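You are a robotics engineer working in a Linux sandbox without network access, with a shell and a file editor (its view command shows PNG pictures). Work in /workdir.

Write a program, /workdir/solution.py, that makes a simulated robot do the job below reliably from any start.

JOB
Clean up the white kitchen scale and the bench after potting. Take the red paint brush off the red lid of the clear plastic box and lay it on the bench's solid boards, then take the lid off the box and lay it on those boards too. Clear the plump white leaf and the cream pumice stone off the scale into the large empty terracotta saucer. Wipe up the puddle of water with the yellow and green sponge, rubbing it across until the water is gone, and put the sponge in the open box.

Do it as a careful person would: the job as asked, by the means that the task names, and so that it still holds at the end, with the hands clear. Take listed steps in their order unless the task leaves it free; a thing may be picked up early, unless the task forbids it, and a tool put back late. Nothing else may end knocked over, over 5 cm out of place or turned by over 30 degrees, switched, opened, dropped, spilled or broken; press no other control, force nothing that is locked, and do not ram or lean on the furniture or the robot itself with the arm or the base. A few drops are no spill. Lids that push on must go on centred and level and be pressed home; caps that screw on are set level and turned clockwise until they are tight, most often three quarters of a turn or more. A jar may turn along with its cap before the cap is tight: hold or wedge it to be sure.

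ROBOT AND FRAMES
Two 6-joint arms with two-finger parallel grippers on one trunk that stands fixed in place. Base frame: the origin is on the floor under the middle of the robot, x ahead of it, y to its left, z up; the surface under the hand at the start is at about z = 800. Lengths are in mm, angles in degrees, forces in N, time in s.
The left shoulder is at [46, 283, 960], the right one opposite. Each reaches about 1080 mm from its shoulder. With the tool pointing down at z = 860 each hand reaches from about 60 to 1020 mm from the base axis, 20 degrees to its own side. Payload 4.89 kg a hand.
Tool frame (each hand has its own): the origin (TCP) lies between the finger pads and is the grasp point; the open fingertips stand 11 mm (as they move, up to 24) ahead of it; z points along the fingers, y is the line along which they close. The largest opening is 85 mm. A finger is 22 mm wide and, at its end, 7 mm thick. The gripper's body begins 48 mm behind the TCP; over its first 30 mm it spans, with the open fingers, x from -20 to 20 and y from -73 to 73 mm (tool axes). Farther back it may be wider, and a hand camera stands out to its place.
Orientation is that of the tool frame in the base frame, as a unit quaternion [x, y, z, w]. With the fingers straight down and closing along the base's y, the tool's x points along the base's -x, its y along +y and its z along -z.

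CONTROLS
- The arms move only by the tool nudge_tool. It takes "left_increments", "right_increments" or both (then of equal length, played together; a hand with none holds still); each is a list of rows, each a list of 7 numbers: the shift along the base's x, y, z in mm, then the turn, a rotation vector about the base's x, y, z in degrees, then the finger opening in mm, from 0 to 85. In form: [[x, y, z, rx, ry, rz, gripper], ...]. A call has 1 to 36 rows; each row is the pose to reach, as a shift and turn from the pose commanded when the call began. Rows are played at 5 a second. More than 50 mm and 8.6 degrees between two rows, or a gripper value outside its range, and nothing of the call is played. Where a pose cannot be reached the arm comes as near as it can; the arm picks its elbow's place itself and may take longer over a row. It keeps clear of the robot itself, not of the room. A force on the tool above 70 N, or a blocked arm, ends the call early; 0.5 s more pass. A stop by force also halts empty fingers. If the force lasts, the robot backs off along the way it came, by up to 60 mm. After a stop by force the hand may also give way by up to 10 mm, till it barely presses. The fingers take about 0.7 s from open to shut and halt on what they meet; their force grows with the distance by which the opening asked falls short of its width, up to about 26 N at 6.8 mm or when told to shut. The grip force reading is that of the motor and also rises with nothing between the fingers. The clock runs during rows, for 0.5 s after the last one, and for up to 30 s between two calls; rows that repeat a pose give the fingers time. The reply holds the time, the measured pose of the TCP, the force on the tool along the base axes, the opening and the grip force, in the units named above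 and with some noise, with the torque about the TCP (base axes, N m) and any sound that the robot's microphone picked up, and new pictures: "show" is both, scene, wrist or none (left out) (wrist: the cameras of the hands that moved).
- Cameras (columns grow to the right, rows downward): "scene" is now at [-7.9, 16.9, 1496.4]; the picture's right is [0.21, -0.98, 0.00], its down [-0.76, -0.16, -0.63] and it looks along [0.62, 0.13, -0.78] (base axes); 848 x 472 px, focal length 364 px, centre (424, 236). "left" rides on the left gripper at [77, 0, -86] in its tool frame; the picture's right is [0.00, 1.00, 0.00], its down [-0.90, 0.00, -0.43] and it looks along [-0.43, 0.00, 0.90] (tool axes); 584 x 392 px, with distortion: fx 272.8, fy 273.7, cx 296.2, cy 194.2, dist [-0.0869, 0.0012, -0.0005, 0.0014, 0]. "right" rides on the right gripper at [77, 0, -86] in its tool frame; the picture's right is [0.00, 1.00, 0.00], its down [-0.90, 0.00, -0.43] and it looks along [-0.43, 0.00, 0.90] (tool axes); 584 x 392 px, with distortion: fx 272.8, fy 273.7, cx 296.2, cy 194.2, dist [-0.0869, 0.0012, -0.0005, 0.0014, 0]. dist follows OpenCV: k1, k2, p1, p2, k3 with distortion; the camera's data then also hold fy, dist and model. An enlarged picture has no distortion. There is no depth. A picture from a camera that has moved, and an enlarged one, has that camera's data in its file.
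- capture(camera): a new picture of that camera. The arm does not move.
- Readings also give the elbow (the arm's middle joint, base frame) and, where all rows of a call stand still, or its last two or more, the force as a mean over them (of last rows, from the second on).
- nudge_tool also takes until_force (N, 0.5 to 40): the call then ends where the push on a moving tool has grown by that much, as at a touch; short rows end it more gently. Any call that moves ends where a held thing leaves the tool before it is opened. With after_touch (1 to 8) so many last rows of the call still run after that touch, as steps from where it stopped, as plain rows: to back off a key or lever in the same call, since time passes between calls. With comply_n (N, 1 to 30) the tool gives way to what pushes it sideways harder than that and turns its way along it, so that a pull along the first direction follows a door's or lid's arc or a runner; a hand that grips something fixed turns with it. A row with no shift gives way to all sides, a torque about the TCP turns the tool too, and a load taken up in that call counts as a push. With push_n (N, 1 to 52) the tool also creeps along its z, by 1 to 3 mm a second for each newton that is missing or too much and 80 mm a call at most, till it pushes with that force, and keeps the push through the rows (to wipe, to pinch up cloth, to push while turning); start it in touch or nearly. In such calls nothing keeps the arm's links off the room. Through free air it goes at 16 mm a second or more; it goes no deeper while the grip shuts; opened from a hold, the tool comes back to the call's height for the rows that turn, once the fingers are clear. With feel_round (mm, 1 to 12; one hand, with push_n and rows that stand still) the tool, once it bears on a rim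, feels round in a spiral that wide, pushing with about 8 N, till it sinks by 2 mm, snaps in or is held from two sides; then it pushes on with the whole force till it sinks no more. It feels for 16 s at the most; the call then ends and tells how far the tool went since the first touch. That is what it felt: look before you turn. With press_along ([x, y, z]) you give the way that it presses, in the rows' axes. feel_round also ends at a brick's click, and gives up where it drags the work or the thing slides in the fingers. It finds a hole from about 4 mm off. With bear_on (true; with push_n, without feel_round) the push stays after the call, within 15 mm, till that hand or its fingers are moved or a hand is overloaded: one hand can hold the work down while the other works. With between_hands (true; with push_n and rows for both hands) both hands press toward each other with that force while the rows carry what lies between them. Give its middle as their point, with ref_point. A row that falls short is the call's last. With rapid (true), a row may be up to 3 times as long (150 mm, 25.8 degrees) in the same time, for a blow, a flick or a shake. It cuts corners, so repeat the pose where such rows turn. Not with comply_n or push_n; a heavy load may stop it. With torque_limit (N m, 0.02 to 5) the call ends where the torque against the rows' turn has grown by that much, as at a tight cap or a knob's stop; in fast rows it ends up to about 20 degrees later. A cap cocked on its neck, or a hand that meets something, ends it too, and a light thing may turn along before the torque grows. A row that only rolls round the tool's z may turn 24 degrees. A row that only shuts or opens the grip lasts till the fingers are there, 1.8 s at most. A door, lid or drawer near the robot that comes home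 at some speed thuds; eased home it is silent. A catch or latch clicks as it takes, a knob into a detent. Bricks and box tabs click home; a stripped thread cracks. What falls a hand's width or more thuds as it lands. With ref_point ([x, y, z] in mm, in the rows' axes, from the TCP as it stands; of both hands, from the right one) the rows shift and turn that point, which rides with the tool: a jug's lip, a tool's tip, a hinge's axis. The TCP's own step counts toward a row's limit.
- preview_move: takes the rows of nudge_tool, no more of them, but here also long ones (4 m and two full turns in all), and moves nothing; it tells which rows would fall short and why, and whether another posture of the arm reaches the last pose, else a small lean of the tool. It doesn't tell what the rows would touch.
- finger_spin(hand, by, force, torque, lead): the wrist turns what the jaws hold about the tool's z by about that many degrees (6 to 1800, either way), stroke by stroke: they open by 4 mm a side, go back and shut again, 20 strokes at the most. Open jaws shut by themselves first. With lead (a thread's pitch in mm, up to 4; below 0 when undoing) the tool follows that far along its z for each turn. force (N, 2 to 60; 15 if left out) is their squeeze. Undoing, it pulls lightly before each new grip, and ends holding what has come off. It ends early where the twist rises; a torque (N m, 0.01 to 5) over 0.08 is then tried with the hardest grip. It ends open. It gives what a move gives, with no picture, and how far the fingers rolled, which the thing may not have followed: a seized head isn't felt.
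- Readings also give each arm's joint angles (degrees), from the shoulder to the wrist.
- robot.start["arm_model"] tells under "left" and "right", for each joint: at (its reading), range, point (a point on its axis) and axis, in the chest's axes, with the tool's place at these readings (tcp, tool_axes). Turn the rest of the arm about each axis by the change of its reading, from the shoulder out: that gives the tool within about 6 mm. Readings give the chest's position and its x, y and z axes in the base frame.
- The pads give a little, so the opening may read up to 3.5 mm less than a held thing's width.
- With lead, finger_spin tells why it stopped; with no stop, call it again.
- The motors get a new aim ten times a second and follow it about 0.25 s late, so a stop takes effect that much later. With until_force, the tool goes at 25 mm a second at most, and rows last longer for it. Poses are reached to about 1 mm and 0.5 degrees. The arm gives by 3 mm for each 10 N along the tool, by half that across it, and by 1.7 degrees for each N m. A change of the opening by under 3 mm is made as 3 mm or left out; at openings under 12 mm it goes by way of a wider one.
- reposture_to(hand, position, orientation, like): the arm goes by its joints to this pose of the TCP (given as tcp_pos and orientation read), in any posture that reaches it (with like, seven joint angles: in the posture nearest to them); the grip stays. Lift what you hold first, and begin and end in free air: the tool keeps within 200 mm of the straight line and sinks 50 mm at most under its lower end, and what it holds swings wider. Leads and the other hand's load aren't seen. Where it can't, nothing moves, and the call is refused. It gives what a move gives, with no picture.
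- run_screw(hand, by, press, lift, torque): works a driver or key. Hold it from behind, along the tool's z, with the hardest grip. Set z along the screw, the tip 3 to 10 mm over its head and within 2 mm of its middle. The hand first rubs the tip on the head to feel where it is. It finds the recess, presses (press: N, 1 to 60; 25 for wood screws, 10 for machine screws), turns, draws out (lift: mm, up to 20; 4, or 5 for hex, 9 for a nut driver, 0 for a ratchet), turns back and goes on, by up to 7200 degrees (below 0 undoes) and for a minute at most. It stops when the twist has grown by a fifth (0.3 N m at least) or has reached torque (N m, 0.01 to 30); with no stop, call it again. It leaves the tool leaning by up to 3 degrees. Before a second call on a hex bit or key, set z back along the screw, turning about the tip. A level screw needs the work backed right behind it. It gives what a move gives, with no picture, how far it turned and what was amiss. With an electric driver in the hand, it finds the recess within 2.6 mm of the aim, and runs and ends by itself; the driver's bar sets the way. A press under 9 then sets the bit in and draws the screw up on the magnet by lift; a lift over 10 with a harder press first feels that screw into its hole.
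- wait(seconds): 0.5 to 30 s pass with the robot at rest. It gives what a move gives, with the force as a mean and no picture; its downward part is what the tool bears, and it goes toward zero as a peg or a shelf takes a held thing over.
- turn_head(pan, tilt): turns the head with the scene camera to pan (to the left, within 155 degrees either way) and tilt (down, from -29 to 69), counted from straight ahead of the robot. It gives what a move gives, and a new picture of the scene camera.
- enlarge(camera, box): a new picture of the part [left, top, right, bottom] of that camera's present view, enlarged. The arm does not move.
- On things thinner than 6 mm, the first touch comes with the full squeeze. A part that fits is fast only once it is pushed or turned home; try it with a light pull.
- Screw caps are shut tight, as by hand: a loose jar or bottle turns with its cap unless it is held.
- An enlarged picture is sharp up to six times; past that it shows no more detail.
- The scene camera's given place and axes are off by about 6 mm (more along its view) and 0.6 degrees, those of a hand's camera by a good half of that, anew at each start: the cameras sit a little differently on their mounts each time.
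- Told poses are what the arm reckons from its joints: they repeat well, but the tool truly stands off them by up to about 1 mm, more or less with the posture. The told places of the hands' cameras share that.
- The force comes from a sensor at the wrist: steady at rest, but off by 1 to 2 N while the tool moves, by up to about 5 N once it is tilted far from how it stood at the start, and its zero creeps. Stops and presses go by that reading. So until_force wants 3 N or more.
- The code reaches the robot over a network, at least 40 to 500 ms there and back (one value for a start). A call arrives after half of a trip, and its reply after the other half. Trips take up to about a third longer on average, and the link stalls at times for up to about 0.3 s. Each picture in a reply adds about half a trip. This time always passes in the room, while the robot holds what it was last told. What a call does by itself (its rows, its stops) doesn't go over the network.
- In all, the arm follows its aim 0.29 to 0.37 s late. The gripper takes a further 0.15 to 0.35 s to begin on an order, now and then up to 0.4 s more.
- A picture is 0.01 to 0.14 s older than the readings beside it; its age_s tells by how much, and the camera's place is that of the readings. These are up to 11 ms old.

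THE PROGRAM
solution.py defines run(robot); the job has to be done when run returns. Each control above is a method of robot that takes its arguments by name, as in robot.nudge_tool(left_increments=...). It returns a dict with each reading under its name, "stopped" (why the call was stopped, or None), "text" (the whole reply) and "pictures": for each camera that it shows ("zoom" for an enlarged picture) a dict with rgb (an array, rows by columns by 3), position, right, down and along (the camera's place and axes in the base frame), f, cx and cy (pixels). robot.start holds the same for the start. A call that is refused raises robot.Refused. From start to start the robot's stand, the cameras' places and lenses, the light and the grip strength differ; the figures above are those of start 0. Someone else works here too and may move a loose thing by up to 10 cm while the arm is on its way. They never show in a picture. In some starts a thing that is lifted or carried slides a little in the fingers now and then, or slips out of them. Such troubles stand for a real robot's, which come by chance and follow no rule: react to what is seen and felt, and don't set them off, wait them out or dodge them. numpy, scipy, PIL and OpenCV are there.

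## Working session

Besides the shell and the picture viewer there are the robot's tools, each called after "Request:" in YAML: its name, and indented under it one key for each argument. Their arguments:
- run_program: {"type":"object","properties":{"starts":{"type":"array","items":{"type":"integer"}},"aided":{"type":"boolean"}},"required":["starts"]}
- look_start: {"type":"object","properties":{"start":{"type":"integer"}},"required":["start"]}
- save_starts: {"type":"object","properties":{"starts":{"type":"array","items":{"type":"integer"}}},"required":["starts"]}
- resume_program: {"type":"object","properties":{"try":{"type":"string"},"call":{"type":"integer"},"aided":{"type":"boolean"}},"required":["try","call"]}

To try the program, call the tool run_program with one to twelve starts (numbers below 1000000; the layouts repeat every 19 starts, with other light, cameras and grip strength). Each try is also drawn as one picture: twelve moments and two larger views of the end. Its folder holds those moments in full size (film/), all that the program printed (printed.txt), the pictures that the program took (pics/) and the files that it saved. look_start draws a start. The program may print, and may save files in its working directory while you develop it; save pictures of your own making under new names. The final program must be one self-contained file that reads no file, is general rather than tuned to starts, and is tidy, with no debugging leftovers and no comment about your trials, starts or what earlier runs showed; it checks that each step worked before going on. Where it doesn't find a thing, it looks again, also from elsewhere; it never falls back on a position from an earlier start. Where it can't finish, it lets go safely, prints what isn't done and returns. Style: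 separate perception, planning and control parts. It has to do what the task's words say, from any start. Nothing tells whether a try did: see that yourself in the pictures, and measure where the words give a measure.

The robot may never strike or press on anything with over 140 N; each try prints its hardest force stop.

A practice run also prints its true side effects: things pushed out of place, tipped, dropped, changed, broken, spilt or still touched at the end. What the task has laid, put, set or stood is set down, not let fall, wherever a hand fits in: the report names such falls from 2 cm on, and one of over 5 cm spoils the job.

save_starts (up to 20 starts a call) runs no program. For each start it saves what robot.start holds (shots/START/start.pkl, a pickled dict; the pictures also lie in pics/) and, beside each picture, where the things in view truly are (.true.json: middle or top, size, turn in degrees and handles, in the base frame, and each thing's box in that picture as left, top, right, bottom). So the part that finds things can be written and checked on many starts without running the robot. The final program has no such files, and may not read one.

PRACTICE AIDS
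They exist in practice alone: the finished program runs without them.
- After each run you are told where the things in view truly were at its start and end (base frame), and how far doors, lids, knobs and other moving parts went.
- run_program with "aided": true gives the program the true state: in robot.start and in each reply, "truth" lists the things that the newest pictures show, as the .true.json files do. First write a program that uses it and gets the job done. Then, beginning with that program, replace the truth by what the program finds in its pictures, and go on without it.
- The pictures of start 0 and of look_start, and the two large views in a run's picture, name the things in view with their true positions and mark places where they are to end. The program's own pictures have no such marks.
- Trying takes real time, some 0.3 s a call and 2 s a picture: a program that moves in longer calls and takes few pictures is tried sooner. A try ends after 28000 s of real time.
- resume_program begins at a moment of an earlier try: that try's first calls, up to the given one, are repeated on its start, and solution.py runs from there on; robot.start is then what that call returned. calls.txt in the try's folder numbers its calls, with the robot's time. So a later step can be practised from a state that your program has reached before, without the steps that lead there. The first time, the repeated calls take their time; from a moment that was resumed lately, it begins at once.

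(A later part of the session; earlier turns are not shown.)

```bash
cd /workdir && wc -l src/*.py && cat src/1_geometry.py src/2_perception.py
```

```text
  141 src/1_geometry.py
  342 src/2_perception.py
  151 src/3_planning.py
  128 src/4_control.py
  383 src/5_job.py
 1145 total
"""Clean up the kitchen scale and the potting bench.

The file has five parts: the things and their geometry, perception (pictures to poses),
planning (poses to spots, ways and strokes), control (arms and cameras) and the job.
Lengths are in mm and angles in degrees, in the robot's base frame.
"""
from dataclasses import dataclass, replace

import cv2
import numpy as np
from scipy import ndimage
from scipy.optimize import minimize
from scipy.spatial.transform import Rotation

# ======================================================================================
# Things and geometry
# ======================================================================================

BENCH = 800.0


def heading(yaw):
    """The level unit vector that points along yaw."""
    return np.array([np.cos(np.radians(yaw)), np.sin(np.radians(yaw))])


def turned(points, yaw):
    """Points of the plane, turned about its origin."""
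    return np.asarray(points) @ np.array([heading(yaw), heading(yaw + 90)])


def wrapped(angle, period, about=0.0):
    """The angle that is equivalent under the period and lies nearest to `about`."""
    return (angle - about + period / 2) % period - period / 2 + about


def at_height(points, z):
    points = np.asarray(points, float)
    return np.concatenate([points, np.full(points.shape[:-1] + (1,), z)], axis=-1)


def distance(a, b):
    return float(np.linalg.norm(np.subtract(a, b)))


def oblong(length, width, corner, along=0.0):
    """Outline of a rectangle with round corners, shifted `along` its length."""
    quarters = []
    for k, signs in enumerate([(1, 1), (-1, 1), (-1, -1), (1, -1)]):
        centre = np.multiply(signs, [length / 2 - corner, width / 2 - corner]) + [along, 0]
        quarters.append(centre + corner * heading(90 * k + np.linspace(5, 85, 9)).T)
    return np.vstack(quarters)


def ellipse(length, width):
    return heading(np.arange(0, 360, 10)).T * [length / 2, width / 2]


@dataclass(frozen=True, eq=False)
class Shape:
    """A convex body of one colour, given by outlines at heights over its foot."""
    name: str
    colour: str
    layers: tuple           # (outline, height) pairs, the widest outline first
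    period: float = 180.0   # it looks the same after this turn; 0 if it is round
    marks: tuple = ()       # (outline, colour) pairs of further parts that must be seen
    extent: object = None   # the whole thing's outline, where it is more than the body
    rim: float = 0.0        # width of the band that shows the colour, if the inside does not

    @property
    def outline(self):
        return self.layers[0][0] if self.extent is None else self.extent

    @property
    def height(self):
        return max(z for _, z in self.layers)


LID = Shape("lid", "red", ((oblong(170, 98, 25), 10), (oblong(165, 93, 23), 17),
                           (oblong(170, 98, 25), 0)))
BOX = Shape("box", "clear", ((oblong(162, 90, 22), 61), (oblong(148, 76, 18), 0)), rim=6)
SPONGE = Shape("sponge", "sponge", ((oblong(90, 60, 6), 32), (oblong(90, 60, 6), 1)))
SCALE = Shape("scale", "white", ((oblong(220, 170, 15), 18), (oblong(220, 170, 15), 4)))
SAUCER = Shape("saucer", "terracotta", ((ellipse(135, 135), 20), (ellipse(116, 116), 0)), 0)
LEAF = Shape("leaf", "leaf", ((ellipse(47, 11), 5.5), (ellipse(28, 6), 10), (ellipse(28, 6), 1)),
             marks=((ellipse(34, 6), "raised"),))
STONE = Shape("stone", "stone", ((oblong(27, 27, 9), 12), (oblong(21, 21, 7), 22),
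                                 (oblong(21, 21, 7), 1)), 90,
              marks=((ellipse(18, 18), "raised"),))
# The brush's origin is the middle of its ferrule; its yaw points to the bristles.
BRUSH = Shape("brush", "black", ((oblong(37, 38, 2, 32), 11), (oblong(37, 38, 2, 32), 3)), 360,
              marks=((oblong(18, 30, 2), "steel"), (oblong(60, 12, 2, -50), "red")),
              extent=oblong(165, 38, 4, -31))

LID_ON_BOX = BENCH + 51     # height of the lid's skirt on the box, and on the bench
LID_ON_BENCH = BENCH + 5
FLOOR_THICKNESS = 4         # of the box and of the saucer


@dataclass(frozen=True, eq=False)
class Thing:
    """A shape at a place; z is the height of its foot."""
    shape: Shape
    xy: np.ndarray
    yaw: float
    z: float
    score: float = 1.0

    @property
    def top(self):
        return self.z + self.shape.height

    def point(self, along, across=0.0):
        return self.xy + turned([along, across], self.yaw)

    def local(self, xy):
        return turned(np.subtract(xy, self.xy), -self.yaw)

    def outline(self, margin=0.0):
        outline = self.shape.outline
        middle, half = outline.mean(axis=0), np.ptp(outline, axis=0) / 2
        grown = middle + (outline - middle) * (1 + margin / half)
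        return (self.xy + turned(grown, self.yaw)).astype(np.float32)

    def covers(self, xy, margin=0.0):
        return cv2.pointPolygonTest(self.outline(), tuple(map(float, xy)), True) > -margin

    def meets(self, other, margin):
        return cv2.intersectConvexConvex(self.outline(margin), other.outline())[0] > 0


def tool_rotation(yaw, pitch):
    """Fingers down at pitch 0; a positive pitch leans them toward yaw, across which they close."""
    return Rotation.from_euler("ZY", [yaw, 180 - pitch], degrees=True)


def tip_lead(opening):
    """How far the fingertips stand ahead of the TCP."""
    return float(np.interp(opening, [0, 20, 40, 60, 85], [24.5, 24.6, 22.8, 19.4, 11.3]))


# ======================================================================================
# Perception
# ======================================================================================

MIN_SCORE = 0.4
SCALE_COOLNESS = 0.16       # log(blue / red) of the scale over that of the wood


def ramp(values, low, high):
    return np.clip((values - low) / (high - low), 0, 1).astype(np.float32)


def sample(image, pixels):
    return ndimage.map_coordinates(image, [pixels[..., 1], pixels[..., 0]], order=1)


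def disc(radius):
    return cv2.getStructuringElement(cv2.MORPH_ELLIPSE, (2 * radius + 1, 2 * radius + 1))


def maximise(function, start, steps):
    simplex = np.add(start, np.vstack([np.zeros(len(start)), np.diag(steps)]))
    options = {"initial_simplex": simplex, "xatol": 0.05, "fatol": 1.0}
    return minimize(lambda x: -function(x), start, method="Nelder-Mead", options=options).x


class View:
    """A picture and its camera. Its tones are log green, log(red/green) and log(blue/green)."""

    def __init__(self, picture):
        self.lens = picture
        self.eye = np.array(picture["position"], float)
        self.axes = np.array([picture["right"], picture["down"], picture["along"]], float)
        rgb = cv2.GaussianBlur(np.asarray(picture["rgb"], np.float32), (0, 0), 0.6)
        red, green, blue = np.moveaxis(np.log(rgb + 4), -1, 0)
        self.tones = np.dstack([green, red - green, blue - green])
        self.open = np.ones(green.shape, np.float32)

    def project(self, points):
        """Pixels of base-frame points; far outside the picture for those out of view."""
        x, y, depth = np.moveaxis((points - self.eye) @ self.axes.T, -1, 0)
        x, y = x / np.maximum(depth, 1.0), y / np.maximum(depth, 1.0)
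        r2 = np.minimum(x * x + y * y, 2.5)
        k1, k2, p1, p2, k3 = self.lens.get("dist", np.zeros(5))
        radial = 1 + r2 * (k1 + r2 * (k2 + r2 * k3))
        u = x * (radial + 2 * (p1 * y + p2 * x)) + p2 * r2
        v = y * (radial + 2 * (p1 * y + p2 * x)) + p1 * r2
        pixels = np.stack([self.lens["cx"] + self.lens["f"] * u,
                           self.lens["cy"] + self.lens.get("fy", self.lens["f"]) * v], axis=-1)
        return np.clip(pixels, -5000, 5000)

    def count_from(self, wood_tint):
        """Make the tones relative to the wood, which takes out exposure and colour cast."""
        self.tones[..., 1:] -= wood_tint
        light = self.tones[..., 0]
        woody = (np.abs(self.tones[..., 1:]).max(axis=-1) < 0.05) & (light > np.median(light) - 0.4)
        light -= np.median(light[woody]) if woody.mean() > 0.03 else np.percentile(light, 70)

    def hide(self, mask):
        self.open[cv2.dilate(mask.astype(np.uint8), disc(4)) > 0] = 0

    def hide_gripper(self, tcp, rotation, opening):
        inner, tip = opening / 2, tip_lead(opening)
        # Cross sections of a finger: half width, inner side, outer side, place along the tool.
        sections = [(11, inner, inner + 9, tip), (13, inner, inner + 19, tip - 36),
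                    (20, inner - 5, 73, -48), (30, 0, 73, -62)]
        mask = np.zeros(self.open.shape, np.uint8)
        for side in (-1, 1):
            for pair in zip(sections, sections[1:]):
                corners = [(x, side * y, z) for half, near, far, z in pair
                           for x in (-half, half) for y in (near, far)]
                pixels = self.project(tcp + rotation.apply(corners))
                cv2.fillConvexPoly(mask, cv2.convexHull(pixels.astype(np.int32)), 1)
        self.hide(mask)


class Plan:
    """A view as seen from straight above, true to scale at height z; columns run along x."""

    def __init__(self, view, centre, radius, z, cell):
        ticks = np.arange(-int(radius / cell), int(radius / cell) + 1) * cell
        self.cell, self.z = cell, z
        self.xy = np.dstack(np.meshgrid(centre[0] + ticks, centre[1] + ticks))
        pixels = view.project(at_height(self.xy, z)).astype(np.float32)
        self.tones = cv2.remap(view.tones, pixels, None, cv2.INTER_LINEAR)
        self.seen = cv2.remap(view.open, pixels, None, cv2.INTER_LINEAR) > 0.99

    def pixels(self, xy):
        return (xy - self.xy[0, 0]) / self.cell

    def blurred(self, image, sigma):
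        weight = self.seen.astype(np.float32)
        return (cv2.GaussianBlur(image * weight, (0, 0), sigma / self.cell)
                / (cv2.GaussianBlur(weight, (0, 0), sigma / self.cell) + 1e-4))

    def surroundings(self, image, size):
        """The median of an image over a square of that size round each cell."""
        stride = max(1, int(size / self.cell / 13))
        nearest = ndimage.distance_transform_edt(~self.seen[::stride, ::stride],
                                                 return_distances=False, return_indices=True)
        coarse = image[::stride, ::stride][tuple(nearest)]
        coarse = ndimage.median_filter(coarse, int(size / self.cell / stride) | 1)
        return cv2.resize(coarse, image.shape[::-1], interpolation=cv2.INTER_LINEAR)

    def mask(self, outline):
        mask = np.zeros(self.seen.shape, np.uint8)
        return cv2.fillConvexPoly(mask, np.round(self.pixels(outline)).astype(np.int32), 1) > 0

    def stamp(self, outline, reach):
        """An outline round the origin as a filter kernel that reaches so far."""
        half = int(reach / self.cell) + 1
        size = 2 * half + 1
        corners = np.round((outline / self.cell + half) * 5 + 2).astype(np.int32)
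        fine = cv2.fillConvexPoly(np.zeros((5 * size, 5 * size), np.float32), corners, 1)
        return cv2.resize(fine, (size, size), interpolation=cv2.INTER_AREA)

    def mean_under(self, image, kernel):
        """Mean of the seen part under the kernel; it fades where little of it is seen."""
        seen = self.seen.astype(np.float32)
        total, count = (cv2.filter2D(layer, -1, kernel, borderType=cv2.BORDER_CONSTANT)
                        for layer in (image * seen, seen))
        return total / np.maximum(count, 0.4 * kernel.sum())


def wood_tint(view, centre):
    """The commonest tint on the bench round a place, which is that of its boards."""
    plan = Plan(view, centre, 350, BENCH, 5)
    tones = plan.tones[plan.seen]
    tints = tones[tones[:, 0] > np.percentile(tones[:, 0], 40), 1:]
    tint = np.median(tints, axis=0)
    for _ in range(5):
        tint = np.median(tints[np.abs(tints - tint).max(axis=1) < 0.07], axis=0)
    return tint


def mount_error(view, tcp, rotation):
    """A hand camera's true offset in the tool's axes, from the edges of the open fingers."""
    corners = np.array([[8, 49, 10], [8, 43, 10], [-11, 43, 10], [-11, 43, -15]])
    share = np.linspace(0.12, 0.88, 9)[:, None]
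    edges = np.array([[(a + (b - a) * share) * [1, side, 1] for a, b in zip(corners, corners[1:])]
                      for side in (-1, 1)])
    green = np.exp(view.tones[..., 0])
    green = np.minimum(green / np.percentile(green, 70), 0.75)

    def contrast(offset, image):
        pixels = view.project(tcp + (edges - offset) @ rotation.as_matrix().T)
        run = pixels[:, :, -1:] - pixels[:, :, :1]
        outward = run[..., ::-1] * [[[[1, -1]]], [[[-1, 1]]]] / np.linalg.norm(run, axis=-1)[..., None]
        return np.mean(sample(image, pixels + outward) - sample(image, pixels - outward))

    soft = cv2.GaussianBlur(green, (0, 0), 3)
    ticks = np.arange(-12, 12.1, 1.5)
    start = max(((x, y, z) for x in ticks for y in ticks for z in (-5, 0, 5)),
                key=lambda offset: contrast(offset, soft))
    sharp = cv2.GaussianBlur(green, (0, 0), 0.8)
    return maximise(lambda offset: contrast(offset, sharp), start, [1.5, 1.5, 1.5])


def sponge_colour(tones):
    _, red, blue = np.moveaxis(tones, -1, 0)
    green = ramp(-red, 0.12, 0.4) * ramp(-blue, -0.1, 0.05)
    yellow = ramp(-blue, 0.2, 0.7) * ramp(-red, -0.45, -0.3)
    return np.maximum(green, yellow)


def pale_colour(plan, colour):
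    """The leaf is a little cooler in tint than the scale; the stone is between scale and wood."""
    light, red, blue = np.moveaxis(plan.tones, -1, 0)
    cool = plan.blurred(blue - red, 0.8)
    white = (np.abs(cool - SCALE_COOLNESS) < 0.05) & (light > -0.4) & plan.seen
    white = cv2.erode(white.astype(np.uint8), disc(int(9 / plan.cell)), borderValue=0) > 0
    scale = np.median(cool[white]) if white.sum() * plan.cell ** 2 > 800 else SCALE_COOLNESS
    if colour == "leaf":
        tint = ramp(cool - scale, 0.005, 0.035) * ramp(blue, 0.0, 0.05) * ramp(cool, 0.45, 0.35)
    else:
        tint = ramp(cool, 0.025, 0.06) * ramp(scale - cool, 0.01, 0.045)
    on_terracotta = ramp(plan.surroundings(cool, 55), -0.3, -0.5) * ramp(cool, -0.6, -0.2)
    return np.maximum(tint, on_terracotta) * ramp(light, -1.1, -0.8)


def evidence(plan, colour):
    """How well each cell of a plan has the colour, from 0 to 1."""
    if colour in ("leaf", "stone"):
        return pale_colour(plan, colour)
    if colour == "sponge":
        return sponge_colour(plan.tones)
    light, red, blue = np.moveaxis(plan.tones, -1, 0)
    if colour == "raised":
        return ramp(plan.blurred(light, 1.5) - plan.blurred(light, 10), -0.02, 0.03)
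    grey = ramp(blue - red, 0.45, 0.35)
    return {
        "red": ramp(red, 0.1, 0.6) * ramp(blue, -0.45, -0.25),
        "terracotta": ramp(red, 0.1, 0.5) * ramp(blue, -0.1, -0.35),
        "white": ramp(blue - red, 0.03, 0.12) * grey * ramp(light, -0.6, -0.3),
        "clear": ramp(blue - red, 0.005, 0.085) * ramp(light, -1.0, -0.6),
        "steel": ramp(blue - red, -0.1, 0.05) * grey * ramp(light, -1.3, -0.9),
        "black": ramp(light + np.maximum(red, 0), -0.6, -1.3) * ramp(red, -0.45, -0.3),
    }[colour]


def match_shape(view, shape, z, near, radius, yaws):
    """The pose within the radius at which the shape's outline best encloses its colour."""
    body, level = shape.layers[0]
    width = np.ptp(body, axis=0).min()
    border = np.clip(width / 4, 5, 14)
    reach = np.linalg.norm(shape.outline, axis=1).max() + border
    plan = Plan(view, near, radius + reach, z + level, np.clip(min(width / 15, radius / 50), 1, 5))
    images = {colour: evidence(plan, colour) for _, colour in ((body, shape.colour), *shape.marks)}
    allowed = np.linalg.norm(plan.xy - near, axis=-1) <= radius
    best = Thing(shape, np.array(near), 0.0, z, 0.0)
    for yaw in yaws:
        inside = plan.stamp(turned(body, yaw), reach)
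        outside = cv2.dilate(inside, disc(int(round(border / plan.cell)))) - inside
        if shape.rim:
            inside -= cv2.erode(inside, disc(int(round(shape.rim / plan.cell))))
        scores = (plan.mean_under(images[shape.colour], inside) - 1
                  + plan.mean_under(1 - images[shape.colour], outside))
        for outline, colour in shape.marks:
            mark = plan.stamp(turned(outline, yaw), reach)
            scores = scores * (0.25 + 0.75 * plan.mean_under(images[colour], mark))
        cell = np.unravel_index(np.argmax(scores * allowed), scores.shape)
        if scores[cell] > best.score:
            best = Thing(shape, plan.xy[cell], float(yaw), z, float(scores[cell]))
    return best


def silhouette(view, thing, level):
    """Points along the edge of a thing as the view shows it at a level, and their normals."""
    points = np.vstack([at_height(thing.xy + turned(outline, thing.yaw), thing.z + height)
                        for outline, height in thing.shape.layers])
    rays = points - view.eye
    flat = view.eye[:2] + rays[:, :2] * (level - view.eye[2]) / rays[:, 2:]
    hull = flat[cv2.convexHull(flat.astype(np.float32), returnPoints=False)[:, 0]]
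    hull = np.vstack([hull, hull[:1]])
    way = np.r_[0, np.cumsum(np.linalg.norm(np.diff(hull, axis=0), axis=1))]
    stations = np.linspace(0, way[-1], 240, endpoint=False)
    edge = np.stack([np.interp(stations, way, hull[:, axis]) for axis in (0, 1)], axis=-1)
    run = np.roll(edge, -1, axis=0) - np.roll(edge, 1, axis=0)
    return edge, run[:, ::-1] * [1, -1] / np.linalg.norm(run, axis=1)[:, None]


def fit_edges(view, thing):
    """Refine a pose until the thing's silhouette lies on the edges of its colour."""
    body, level = thing.shape.layers[0]
    reach = np.linalg.norm(body, axis=1).max()
    plan = Plan(view, thing.xy, reach + 50, thing.z + level, 0.7)
    image = evidence(plan, thing.shape.colour)
    trusted = cv2.erode(plan.seen.astype(np.float32), disc(4))
    sharpest = np.clip(reach / 40, 1, 1.5)

    def posed(pose):
        return replace(thing, xy=np.array(pose[:2]), yaw=float(pose[2]))

    def contrast(pose, smooth, sigma):
        edge, outward = silhouette(view, posed(pose), plan.z)
        step = (sample(smooth, plan.pixels(edge - sigma * outward))
                - sample(smooth, plan.pixels(edge + sigma * outward)))
        return np.mean(step * sample(trusted, plan.pixels(edge)))

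    pose = [*thing.xy, thing.yaw]
    for sigma in (2.5 * sharpest, sharpest):
        smooth = plan.blurred(image, sigma)
        pose = maximise(lambda trial: contrast(trial, smooth, sigma), pose, [sigma, sigma, 3])
    return posed(pose)


def locate(view, shape, heights, near, radius):
    """Find a shape that stands at one of the heights, within the radius of a place; or None."""
    yaws = np.arange(0, max(shape.period, 1), 7.5)
    found = []
    for z in heights:
        rough = match_shape(view, shape, z, near, radius, yaws)
        if rough.score > MIN_SCORE / 2:
            fine = fit_edges(view, rough)
            score = match_shape(view, shape, z, fine.xy, 1.0, [fine.yaw]).score
            yaw = wrapped(fine.yaw, shape.period) if shape.period else 0.0
            found.append(Thing(shape, fine.xy, yaw, z, score))
    return max((t for t in found if t.score >= MIN_SCORE), key=lambda t: t.score, default=None)


@dataclass(frozen=True, eq=False)
class Puddle:
    cells: np.ndarray       # places that it wets
    area: float

    @property
    def xy(self):
        return (self.cells.min(axis=0) + self.cells.max(axis=0)) / 2


def hide_things(plan, view, things):
    for thing in things:
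        whole = replace(thing.shape, layers=((thing.shape.outline, 0),
                                             (thing.shape.outline, thing.shape.height)))
        edge, outward = silhouette(view, replace(thing, shape=whole), plan.z)
        plan.seen &= ~plan.mask(edge + 12 * outward)


def wetness(plan):
    """Wet boards are greyer and darker than the dry ones round them; about 1 under water."""
    light, red, blue = np.moveaxis(plan.tones, -1, 0)
    plan.seen &= (np.abs(red) < 0.15) & (np.abs(blue) < 0.2) & (light > -0.7)
    greyer, darker = (plan.surroundings(tone, 170) - plan.blurred(tone, 3) for tone in (red, light))
    return greyer / 0.05 * ramp(darker, 0.0, 0.08) * plan.seen


def find_puddle(view, near, radius, things):
    """The largest wet patch on the bare boards, or None."""
    plan = Plan(view, near, radius + 80, BENCH, 2)
    hide_things(plan, view, things)
    if not plan.seen.any():
        return None
    wet = cv2.morphologyEx((wetness(plan) > 0.5).astype(np.uint8), cv2.MORPH_OPEN, disc(2))
    boards = bare_boards(plan)
    labels, count = ndimage.label(wet)
    best = None
    for label in range(1, count + 1):
        patch = labels == label
        puddle = Puddle(plan.xy[patch], patch.sum() * plan.cell ** 2)
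        if puddle.area < (best.area if best else 120) or distance(puddle.xy, near) > radius:
            continue
        inner, outer = (cv2.dilate(patch.astype(np.uint8), disc(r)) > 0 for r in (5, 14))
        if boards[outer & ~inner].mean() > 0.6:
            best = puddle
    return best


def bare_boards(plan):
    """Where a plan shows smooth wood, seams and specks apart."""
    size = int(12 / plan.cell) | 1
    light, red, blue = (ndimage.median_filter(tone, size) for tone in np.moveaxis(plan.tones, -1, 0))
    rough = cv2.morphologyEx(light, cv2.MORPH_GRADIENT, disc(max(1, int(4 / plan.cell)))) > 0.14
    return (plan.seen & ~rough & (np.abs(light) < 0.5) & (np.abs(red) < 0.09)
            & (blue > -0.14) & (blue - red < 0.1))


def shows_sponge_at(view, point):
    """Whether the view has the sponge's colours round a point."""
    around = np.random.default_rng(0).uniform(-8, 8, (60, 3))
    return sample(sponge_colour(view.tones), view.project(point + around)).mean() > 0.4
```

```bash
cd /workdir && cat src/3_planning.py src/4_control.py
```

```text
# ======================================================================================
# Planning
# ======================================================================================

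CLEARANCE = 14              # under a carried thing
TRAVEL_HEIGHT = BENCH + 150  # of the TCP of an empty hand
WIPING_PITCH = 30


@dataclass(frozen=True, eq=False)
class Pose:
    """A pose of the tool; see tool_rotation."""
    position: np.ndarray
    yaw: float = 0.0
    pitch: float = 0.0

    @property
    def rotation(self):
        return tool_rotation(self.yaw, self.pitch)

    def ahead(self, reach):
        return self.position + self.rotation.apply([0, 0, reach])

    def raised(self, height):
        return replace(self, position=self.position + [0, 0, height])

    def at(self, z):
        return self.raised(z - self.position[2])


@dataclass(frozen=True)
class Grip:
    point: tuple            # of the fingertips, along and across the thing
    height: float           # of the fingertips over its foot
    width: float            # between the closed fingers
    opening: float          # to take it
    squeeze: float = 0.0    # opening asked for while it is held
    pitch: float = 0.0
    hang: float = 0.0       # how far it hangs under its foot when lifted


GRIPS = {
    BRUSH: Grip((0, 0), 3.5, 38, 58, hang=3),
    LID: Grip((0, -43), 14, 12, 30, hang=12),
    LEAF: Grip((0, 0), 2, 11.5, 32),
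    STONE: Grip((0, 0), 3, 28, 52),
    # The box has no room for open fingers, so the sponge is held by one end and goes in
    # tilted, with the fingertips staying over the rim.
    SPONGE: Grip((-29, 0), 20, 39, 85, squeeze=38, pitch=WIPING_PITCH, hang=8),
}
HOMES = {"left": Pose(np.array([480.0, 330, 1100])), "right": Pose(np.array([500.0, -450, 1100]))}


def aimed_at(xy, z, reach, yaw=0.0, pitch=0.0):
    """The pose whose axis meets a point so far ahead of the TCP."""
    return Pose(Pose(at_height(xy, z), yaw, pitch).ahead(-reach), yaw, pitch)


def grip_pose(thing, near_yaw=0.0, pitch=None):
    """The pose in which the hand holds a thing."""
    grip = GRIPS[thing.shape]
    return aimed_at(thing.point(*grip.point), thing.z + grip.height, tip_lead(grip.width),
                    wrapped(thing.yaw, thing.shape.period if thing.shape is STONE else 180, near_yaw),
                    grip.pitch if pitch is None else pitch)


def resting_height(xy, things):
    """The height of what a thing at this place would lie on."""
    heights = [thing.z + FLOOR_THICKNESS if thing.shape in (SAUCER, BOX) else thing.top
               for thing in things if thing.shape in (SAUCER, BOX, SCALE, LID) and thing.covers(xy)]
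    return max(heights, default=BENCH)


def search_places(last_seen, side, spacing):
    """Places to look at for a thing: where it was, then outward from there on the arm's side."""
    sign = 1 if side == "left" else -1
    grid = [np.array([x, sign * y]) for x in np.arange(640.0, 941, spacing)
            for y in np.arange(-150.0, 651, spacing)]
    if last_seen is None:
        return sorted(grid, key=lambda place: abs(place[1] - sign * 200))
    return [last_seen] + sorted(grid, key=lambda place: distance(place, last_seen))[:10]


def free_spot(plan, thing, wish, allowed, margin):
    """The place nearest to the wish where a thing and a margin lie on bare boards, or None."""
    outline = replace(thing, xy=np.zeros(2)).outline(margin)
    room = plan.stamp(outline, np.linalg.norm(outline, axis=1).max())
    bare = cv2.filter2D(bare_boards(plan).astype(np.float32), -1, room,
                        borderType=cv2.BORDER_CONSTANT)
    spots = plan.xy[(bare > room.sum() - 1) & allowed]
    return min(spots, key=lambda spot: distance(spot, wish), default=None)


def saucer_spot(saucer, occupants):
    """Where to lay a thing in the saucer: to its far side, or opposite what is there."""
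    if not occupants:
        return saucer.xy + [19, 0]
    away = saucer.xy - occupants[0].xy
    return saucer.xy + 26 * heading(np.degrees(np.arctan2(away[1], away[0])))


def carry_way(load, goal, obstacles):
    """Places of a carried thing, up to one over the goal: as low as the things on the way allow."""
    shares = np.linspace(0, 1, int(distance(load.xy, goal.xy) / 20) + 2)
    stations = [replace(load, xy=load.xy + (goal.xy - load.xy) * share,
                        yaw=load.yaw + (goal.yaw - load.yaw) * share) for share in shares]
    tops = [max([BENCH] + [other.top for other in obstacles if station.meets(other, 25)])
            for station in stations]
    heights = np.maximum.accumulate(tops[::-1])[::-1] + CLEARANCE + GRIPS[load.shape].hang
    way = [replace(load, z=max(load.z, heights[0]))]
    for station, height in zip(stations[1:], heights[1:]):
        way.append(replace(station, z=way[-1].z))
        if height < way[-1].z:
            way.append(replace(station, z=height))
    return way


def box_hold(box):
    """The left hand's way to the box's near end, camera up, and the pose that holds the box."""
    def pose(back, z, pitch):
        return Pose(at_height(box.point(-back), z), box.yaw - 180, pitch)

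    way = [Pose(np.array([520.0, box.xy[1] + 200, BENCH + 200]), -90), pose(150, BENCH + 200, 0),
           pose(150, BENCH + 100, -65), pose(115, BENCH + 48, -65)]
    return way, pose(52, BENCH + 20, -65)


def wiping_strokes(puddle, obstacles, axis):
    """Pairs of places between which the sponge rubs along an axis, clear of the obstacles."""
    low, high = puddle.cells.min(axis=0), puddle.cells.max(axis=0)
    across = 1 - axis
    cover = np.ptp(SPONGE.outline, axis=0)[across] - 30
    spread = max((high[across] - low[across] - cover) / 2, 7)
    strokes = []
    for lane in np.linspace(-spread, spread, int(2 * spread / cover) + 2):
        places = np.tile(puddle.xy + lane * np.eye(2)[across], (25, 1))
        places[:, axis] = np.linspace(low[axis] - 25, high[axis] + 25, len(places))
        free = [not any(Thing(SPONGE, place, 0.0, BENCH).meets(other, 12) for other in obstacles)
                for place in places]
        labels, count = ndimage.label(free)
        if count:
            run = places[labels == 1 + np.argmax(np.bincount(labels)[1:])]
            strokes.append((run[0], run[-1]))
    return strokes


def stowing_pose(box):
    """The sponge's far end is on the box's floor and the fingertips are just over its rim."""
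    return Pose(at_height(box.point(-20), box.top + 22.5), box.yaw, 0.0)


# ======================================================================================
# Control
# ======================================================================================

MAX_ROWS = 36
ROW_TURN = 7.0
TRAVEL, CARRY, CREEP = 45.0, 22.0, 1.5      # mm a row


class Setback(Exception):
    """A step went wrong in a way that another attempt may mend."""


class Unfinished(Exception):
    """The job cannot go on."""


class Arm:
    """One arm with its gripper and camera. `pose` is the pose last commanded."""

    def __init__(self, robot, side):
        self.robot, self.side = robot, side
        self.reply = robot.start
        self.pose = HOMES[side]
        self.pose, self.rotation = self.measured()
        self.opening = 85.0
        self.load = None
        self.tint = None
        self.mount_errors = []

    @property
    def gap(self):
        return self.reply[f"{self.side}_finger_gap"]

    def measured(self):
        rotation = Rotation.from_quat(self.reply[f"{self.side}_orientation"])
        _, across, along = rotation.as_matrix().T
        yaw = wrapped(np.degrees(np.arctan2(-across[0], across[1])), 360, self.pose.yaw)
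        pitch = np.degrees(np.arctan2(along[:2] @ heading(yaw), -along[2]))
        return Pose(np.array(self.reply[f"{self.side}_tcp_pos"], float), yaw, pitch), rotation

    def row(self, pose):
        turn = (pose.rotation * self.rotation.inv()).as_rotvec(degrees=True)
        return [float(value) for value in (*(pose.position - self.pose.position), *turn, self.opening)]

    def can_reach(self, pose):
        reply = self.robot.preview_move(**{f"{self.side}_increments": [self.row(pose)]})
        return f"{self.side} hand would fall short" not in reply

    def move(self, *poses, step=TRAVEL, settle=0, touch=None):
        """Go through the poses. With `touch` (N), stop on meeting something and return True."""
        steps, last = [], self.pose
        for pose in poses:
            shift, yaw, pitch = pose.position - last.position, pose.yaw - last.yaw, pose.pitch - last.pitch
            count = int(np.ceil(max(np.linalg.norm(shift) / step, np.hypot(yaw, pitch) / ROW_TURN)))
            steps += [Pose(last.position + shift * share, last.yaw + yaw * share, last.pitch + pitch * share)
                      for share in np.linspace(0, 1, count + 1)[1:]]
            last = pose
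        steps += [last] * settle
        return any(self.play(steps[first:first + MAX_ROWS], touch)
                   for first in range(0, len(steps), MAX_ROWS))

    def play(self, steps, touch):
        guard = {} if touch is None else {"until_force": touch}
        self.reply = self.robot.nudge_tool(**{f"{self.side}_increments": [self.row(s) for s in steps]},
                                           **guard)
        self.pose, self.rotation = steps[-1], steps[-1].rotation
        stopped = self.reply["stopped"]
        pose, rotation = self.measured()
        if not stopped and distance(pose.position, self.pose.position) < 8:
            return False
        self.pose, self.rotation = pose, rotation
        if stopped and "left the tool" in stopped:
            self.load = None
        elif stopped and touch is not None:
            return True
        raise Setback(f"{self.side} hand: {stopped or 'it did not get there'}")

    def set_fingers(self, opening):
        self.opening = float(np.clip(opening, 0, 85))
        self.move(settle=3)

    def travel(self, pose):
        """Go to a pose by a way that passes over the things on the bench."""
        height = max(TRAVEL_HEIGHT, min(self.pose.position[2], pose.position[2]))
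        if distance(pose.position[:2], self.pose.position[:2]) < 30:
            height = 0
        self.move(*(end.at(max(end.position[2], height)) for end in (self.pose, pose)), pose,
                  step=CARRY if self.load else TRAVEL, settle=2)

    def go_home(self):
        """Draw the empty hand back along its fingers, then upright it and park it."""
        home = HOMES[self.side]
        if distance(self.pose.position, home.position) < 5:
            return
        if self.pose.pitch < -45:
            self.move(replace(self.pose, position=self.pose.ahead(-100)), step=10)
        height = max(self.pose.position[2], BENCH + 200)
        self.move(self.pose.at(height), replace(self.pose.at(height), pitch=0.0))
        self.opening = 85.0
        self.move(home)

    def look(self):
        """A view from the hand's camera, corrected for how the camera sits on its mount."""
        view = View(self.robot.capture(camera=self.side)["pictures"][self.side])
        pose, rotation = self.measured()
        if len(self.mount_errors) < 3 and self.gap > 84:
            self.mount_errors.append(mount_error(view, pose.position, rotation))
        if self.mount_errors:
            view.eye += rotation.apply(np.median(self.mount_errors, axis=0))
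        view.hide_gripper(pose.position, rotation, self.gap)
        if self.tint is None:
            self.tint = wood_tint(view, pose.position[:2])
        view.count_from(self.tint)
        if self.load and self.load.shape is SPONGE:
            if not shows_sponge_at(view, pose.ahead(tip_lead(self.gap))):
                self.load = None
                raise Setback("the sponge is not in the hand")
            view.hide(sponge_colour(view.tones) > 0.3)
        return view


def head_view(robot, pan):
    view = View(robot.turn_head(pan=pan, tilt=43)["pictures"]["scene"])
    view.count_from(wood_tint(view, 750 * heading(pan)))
    return view
```

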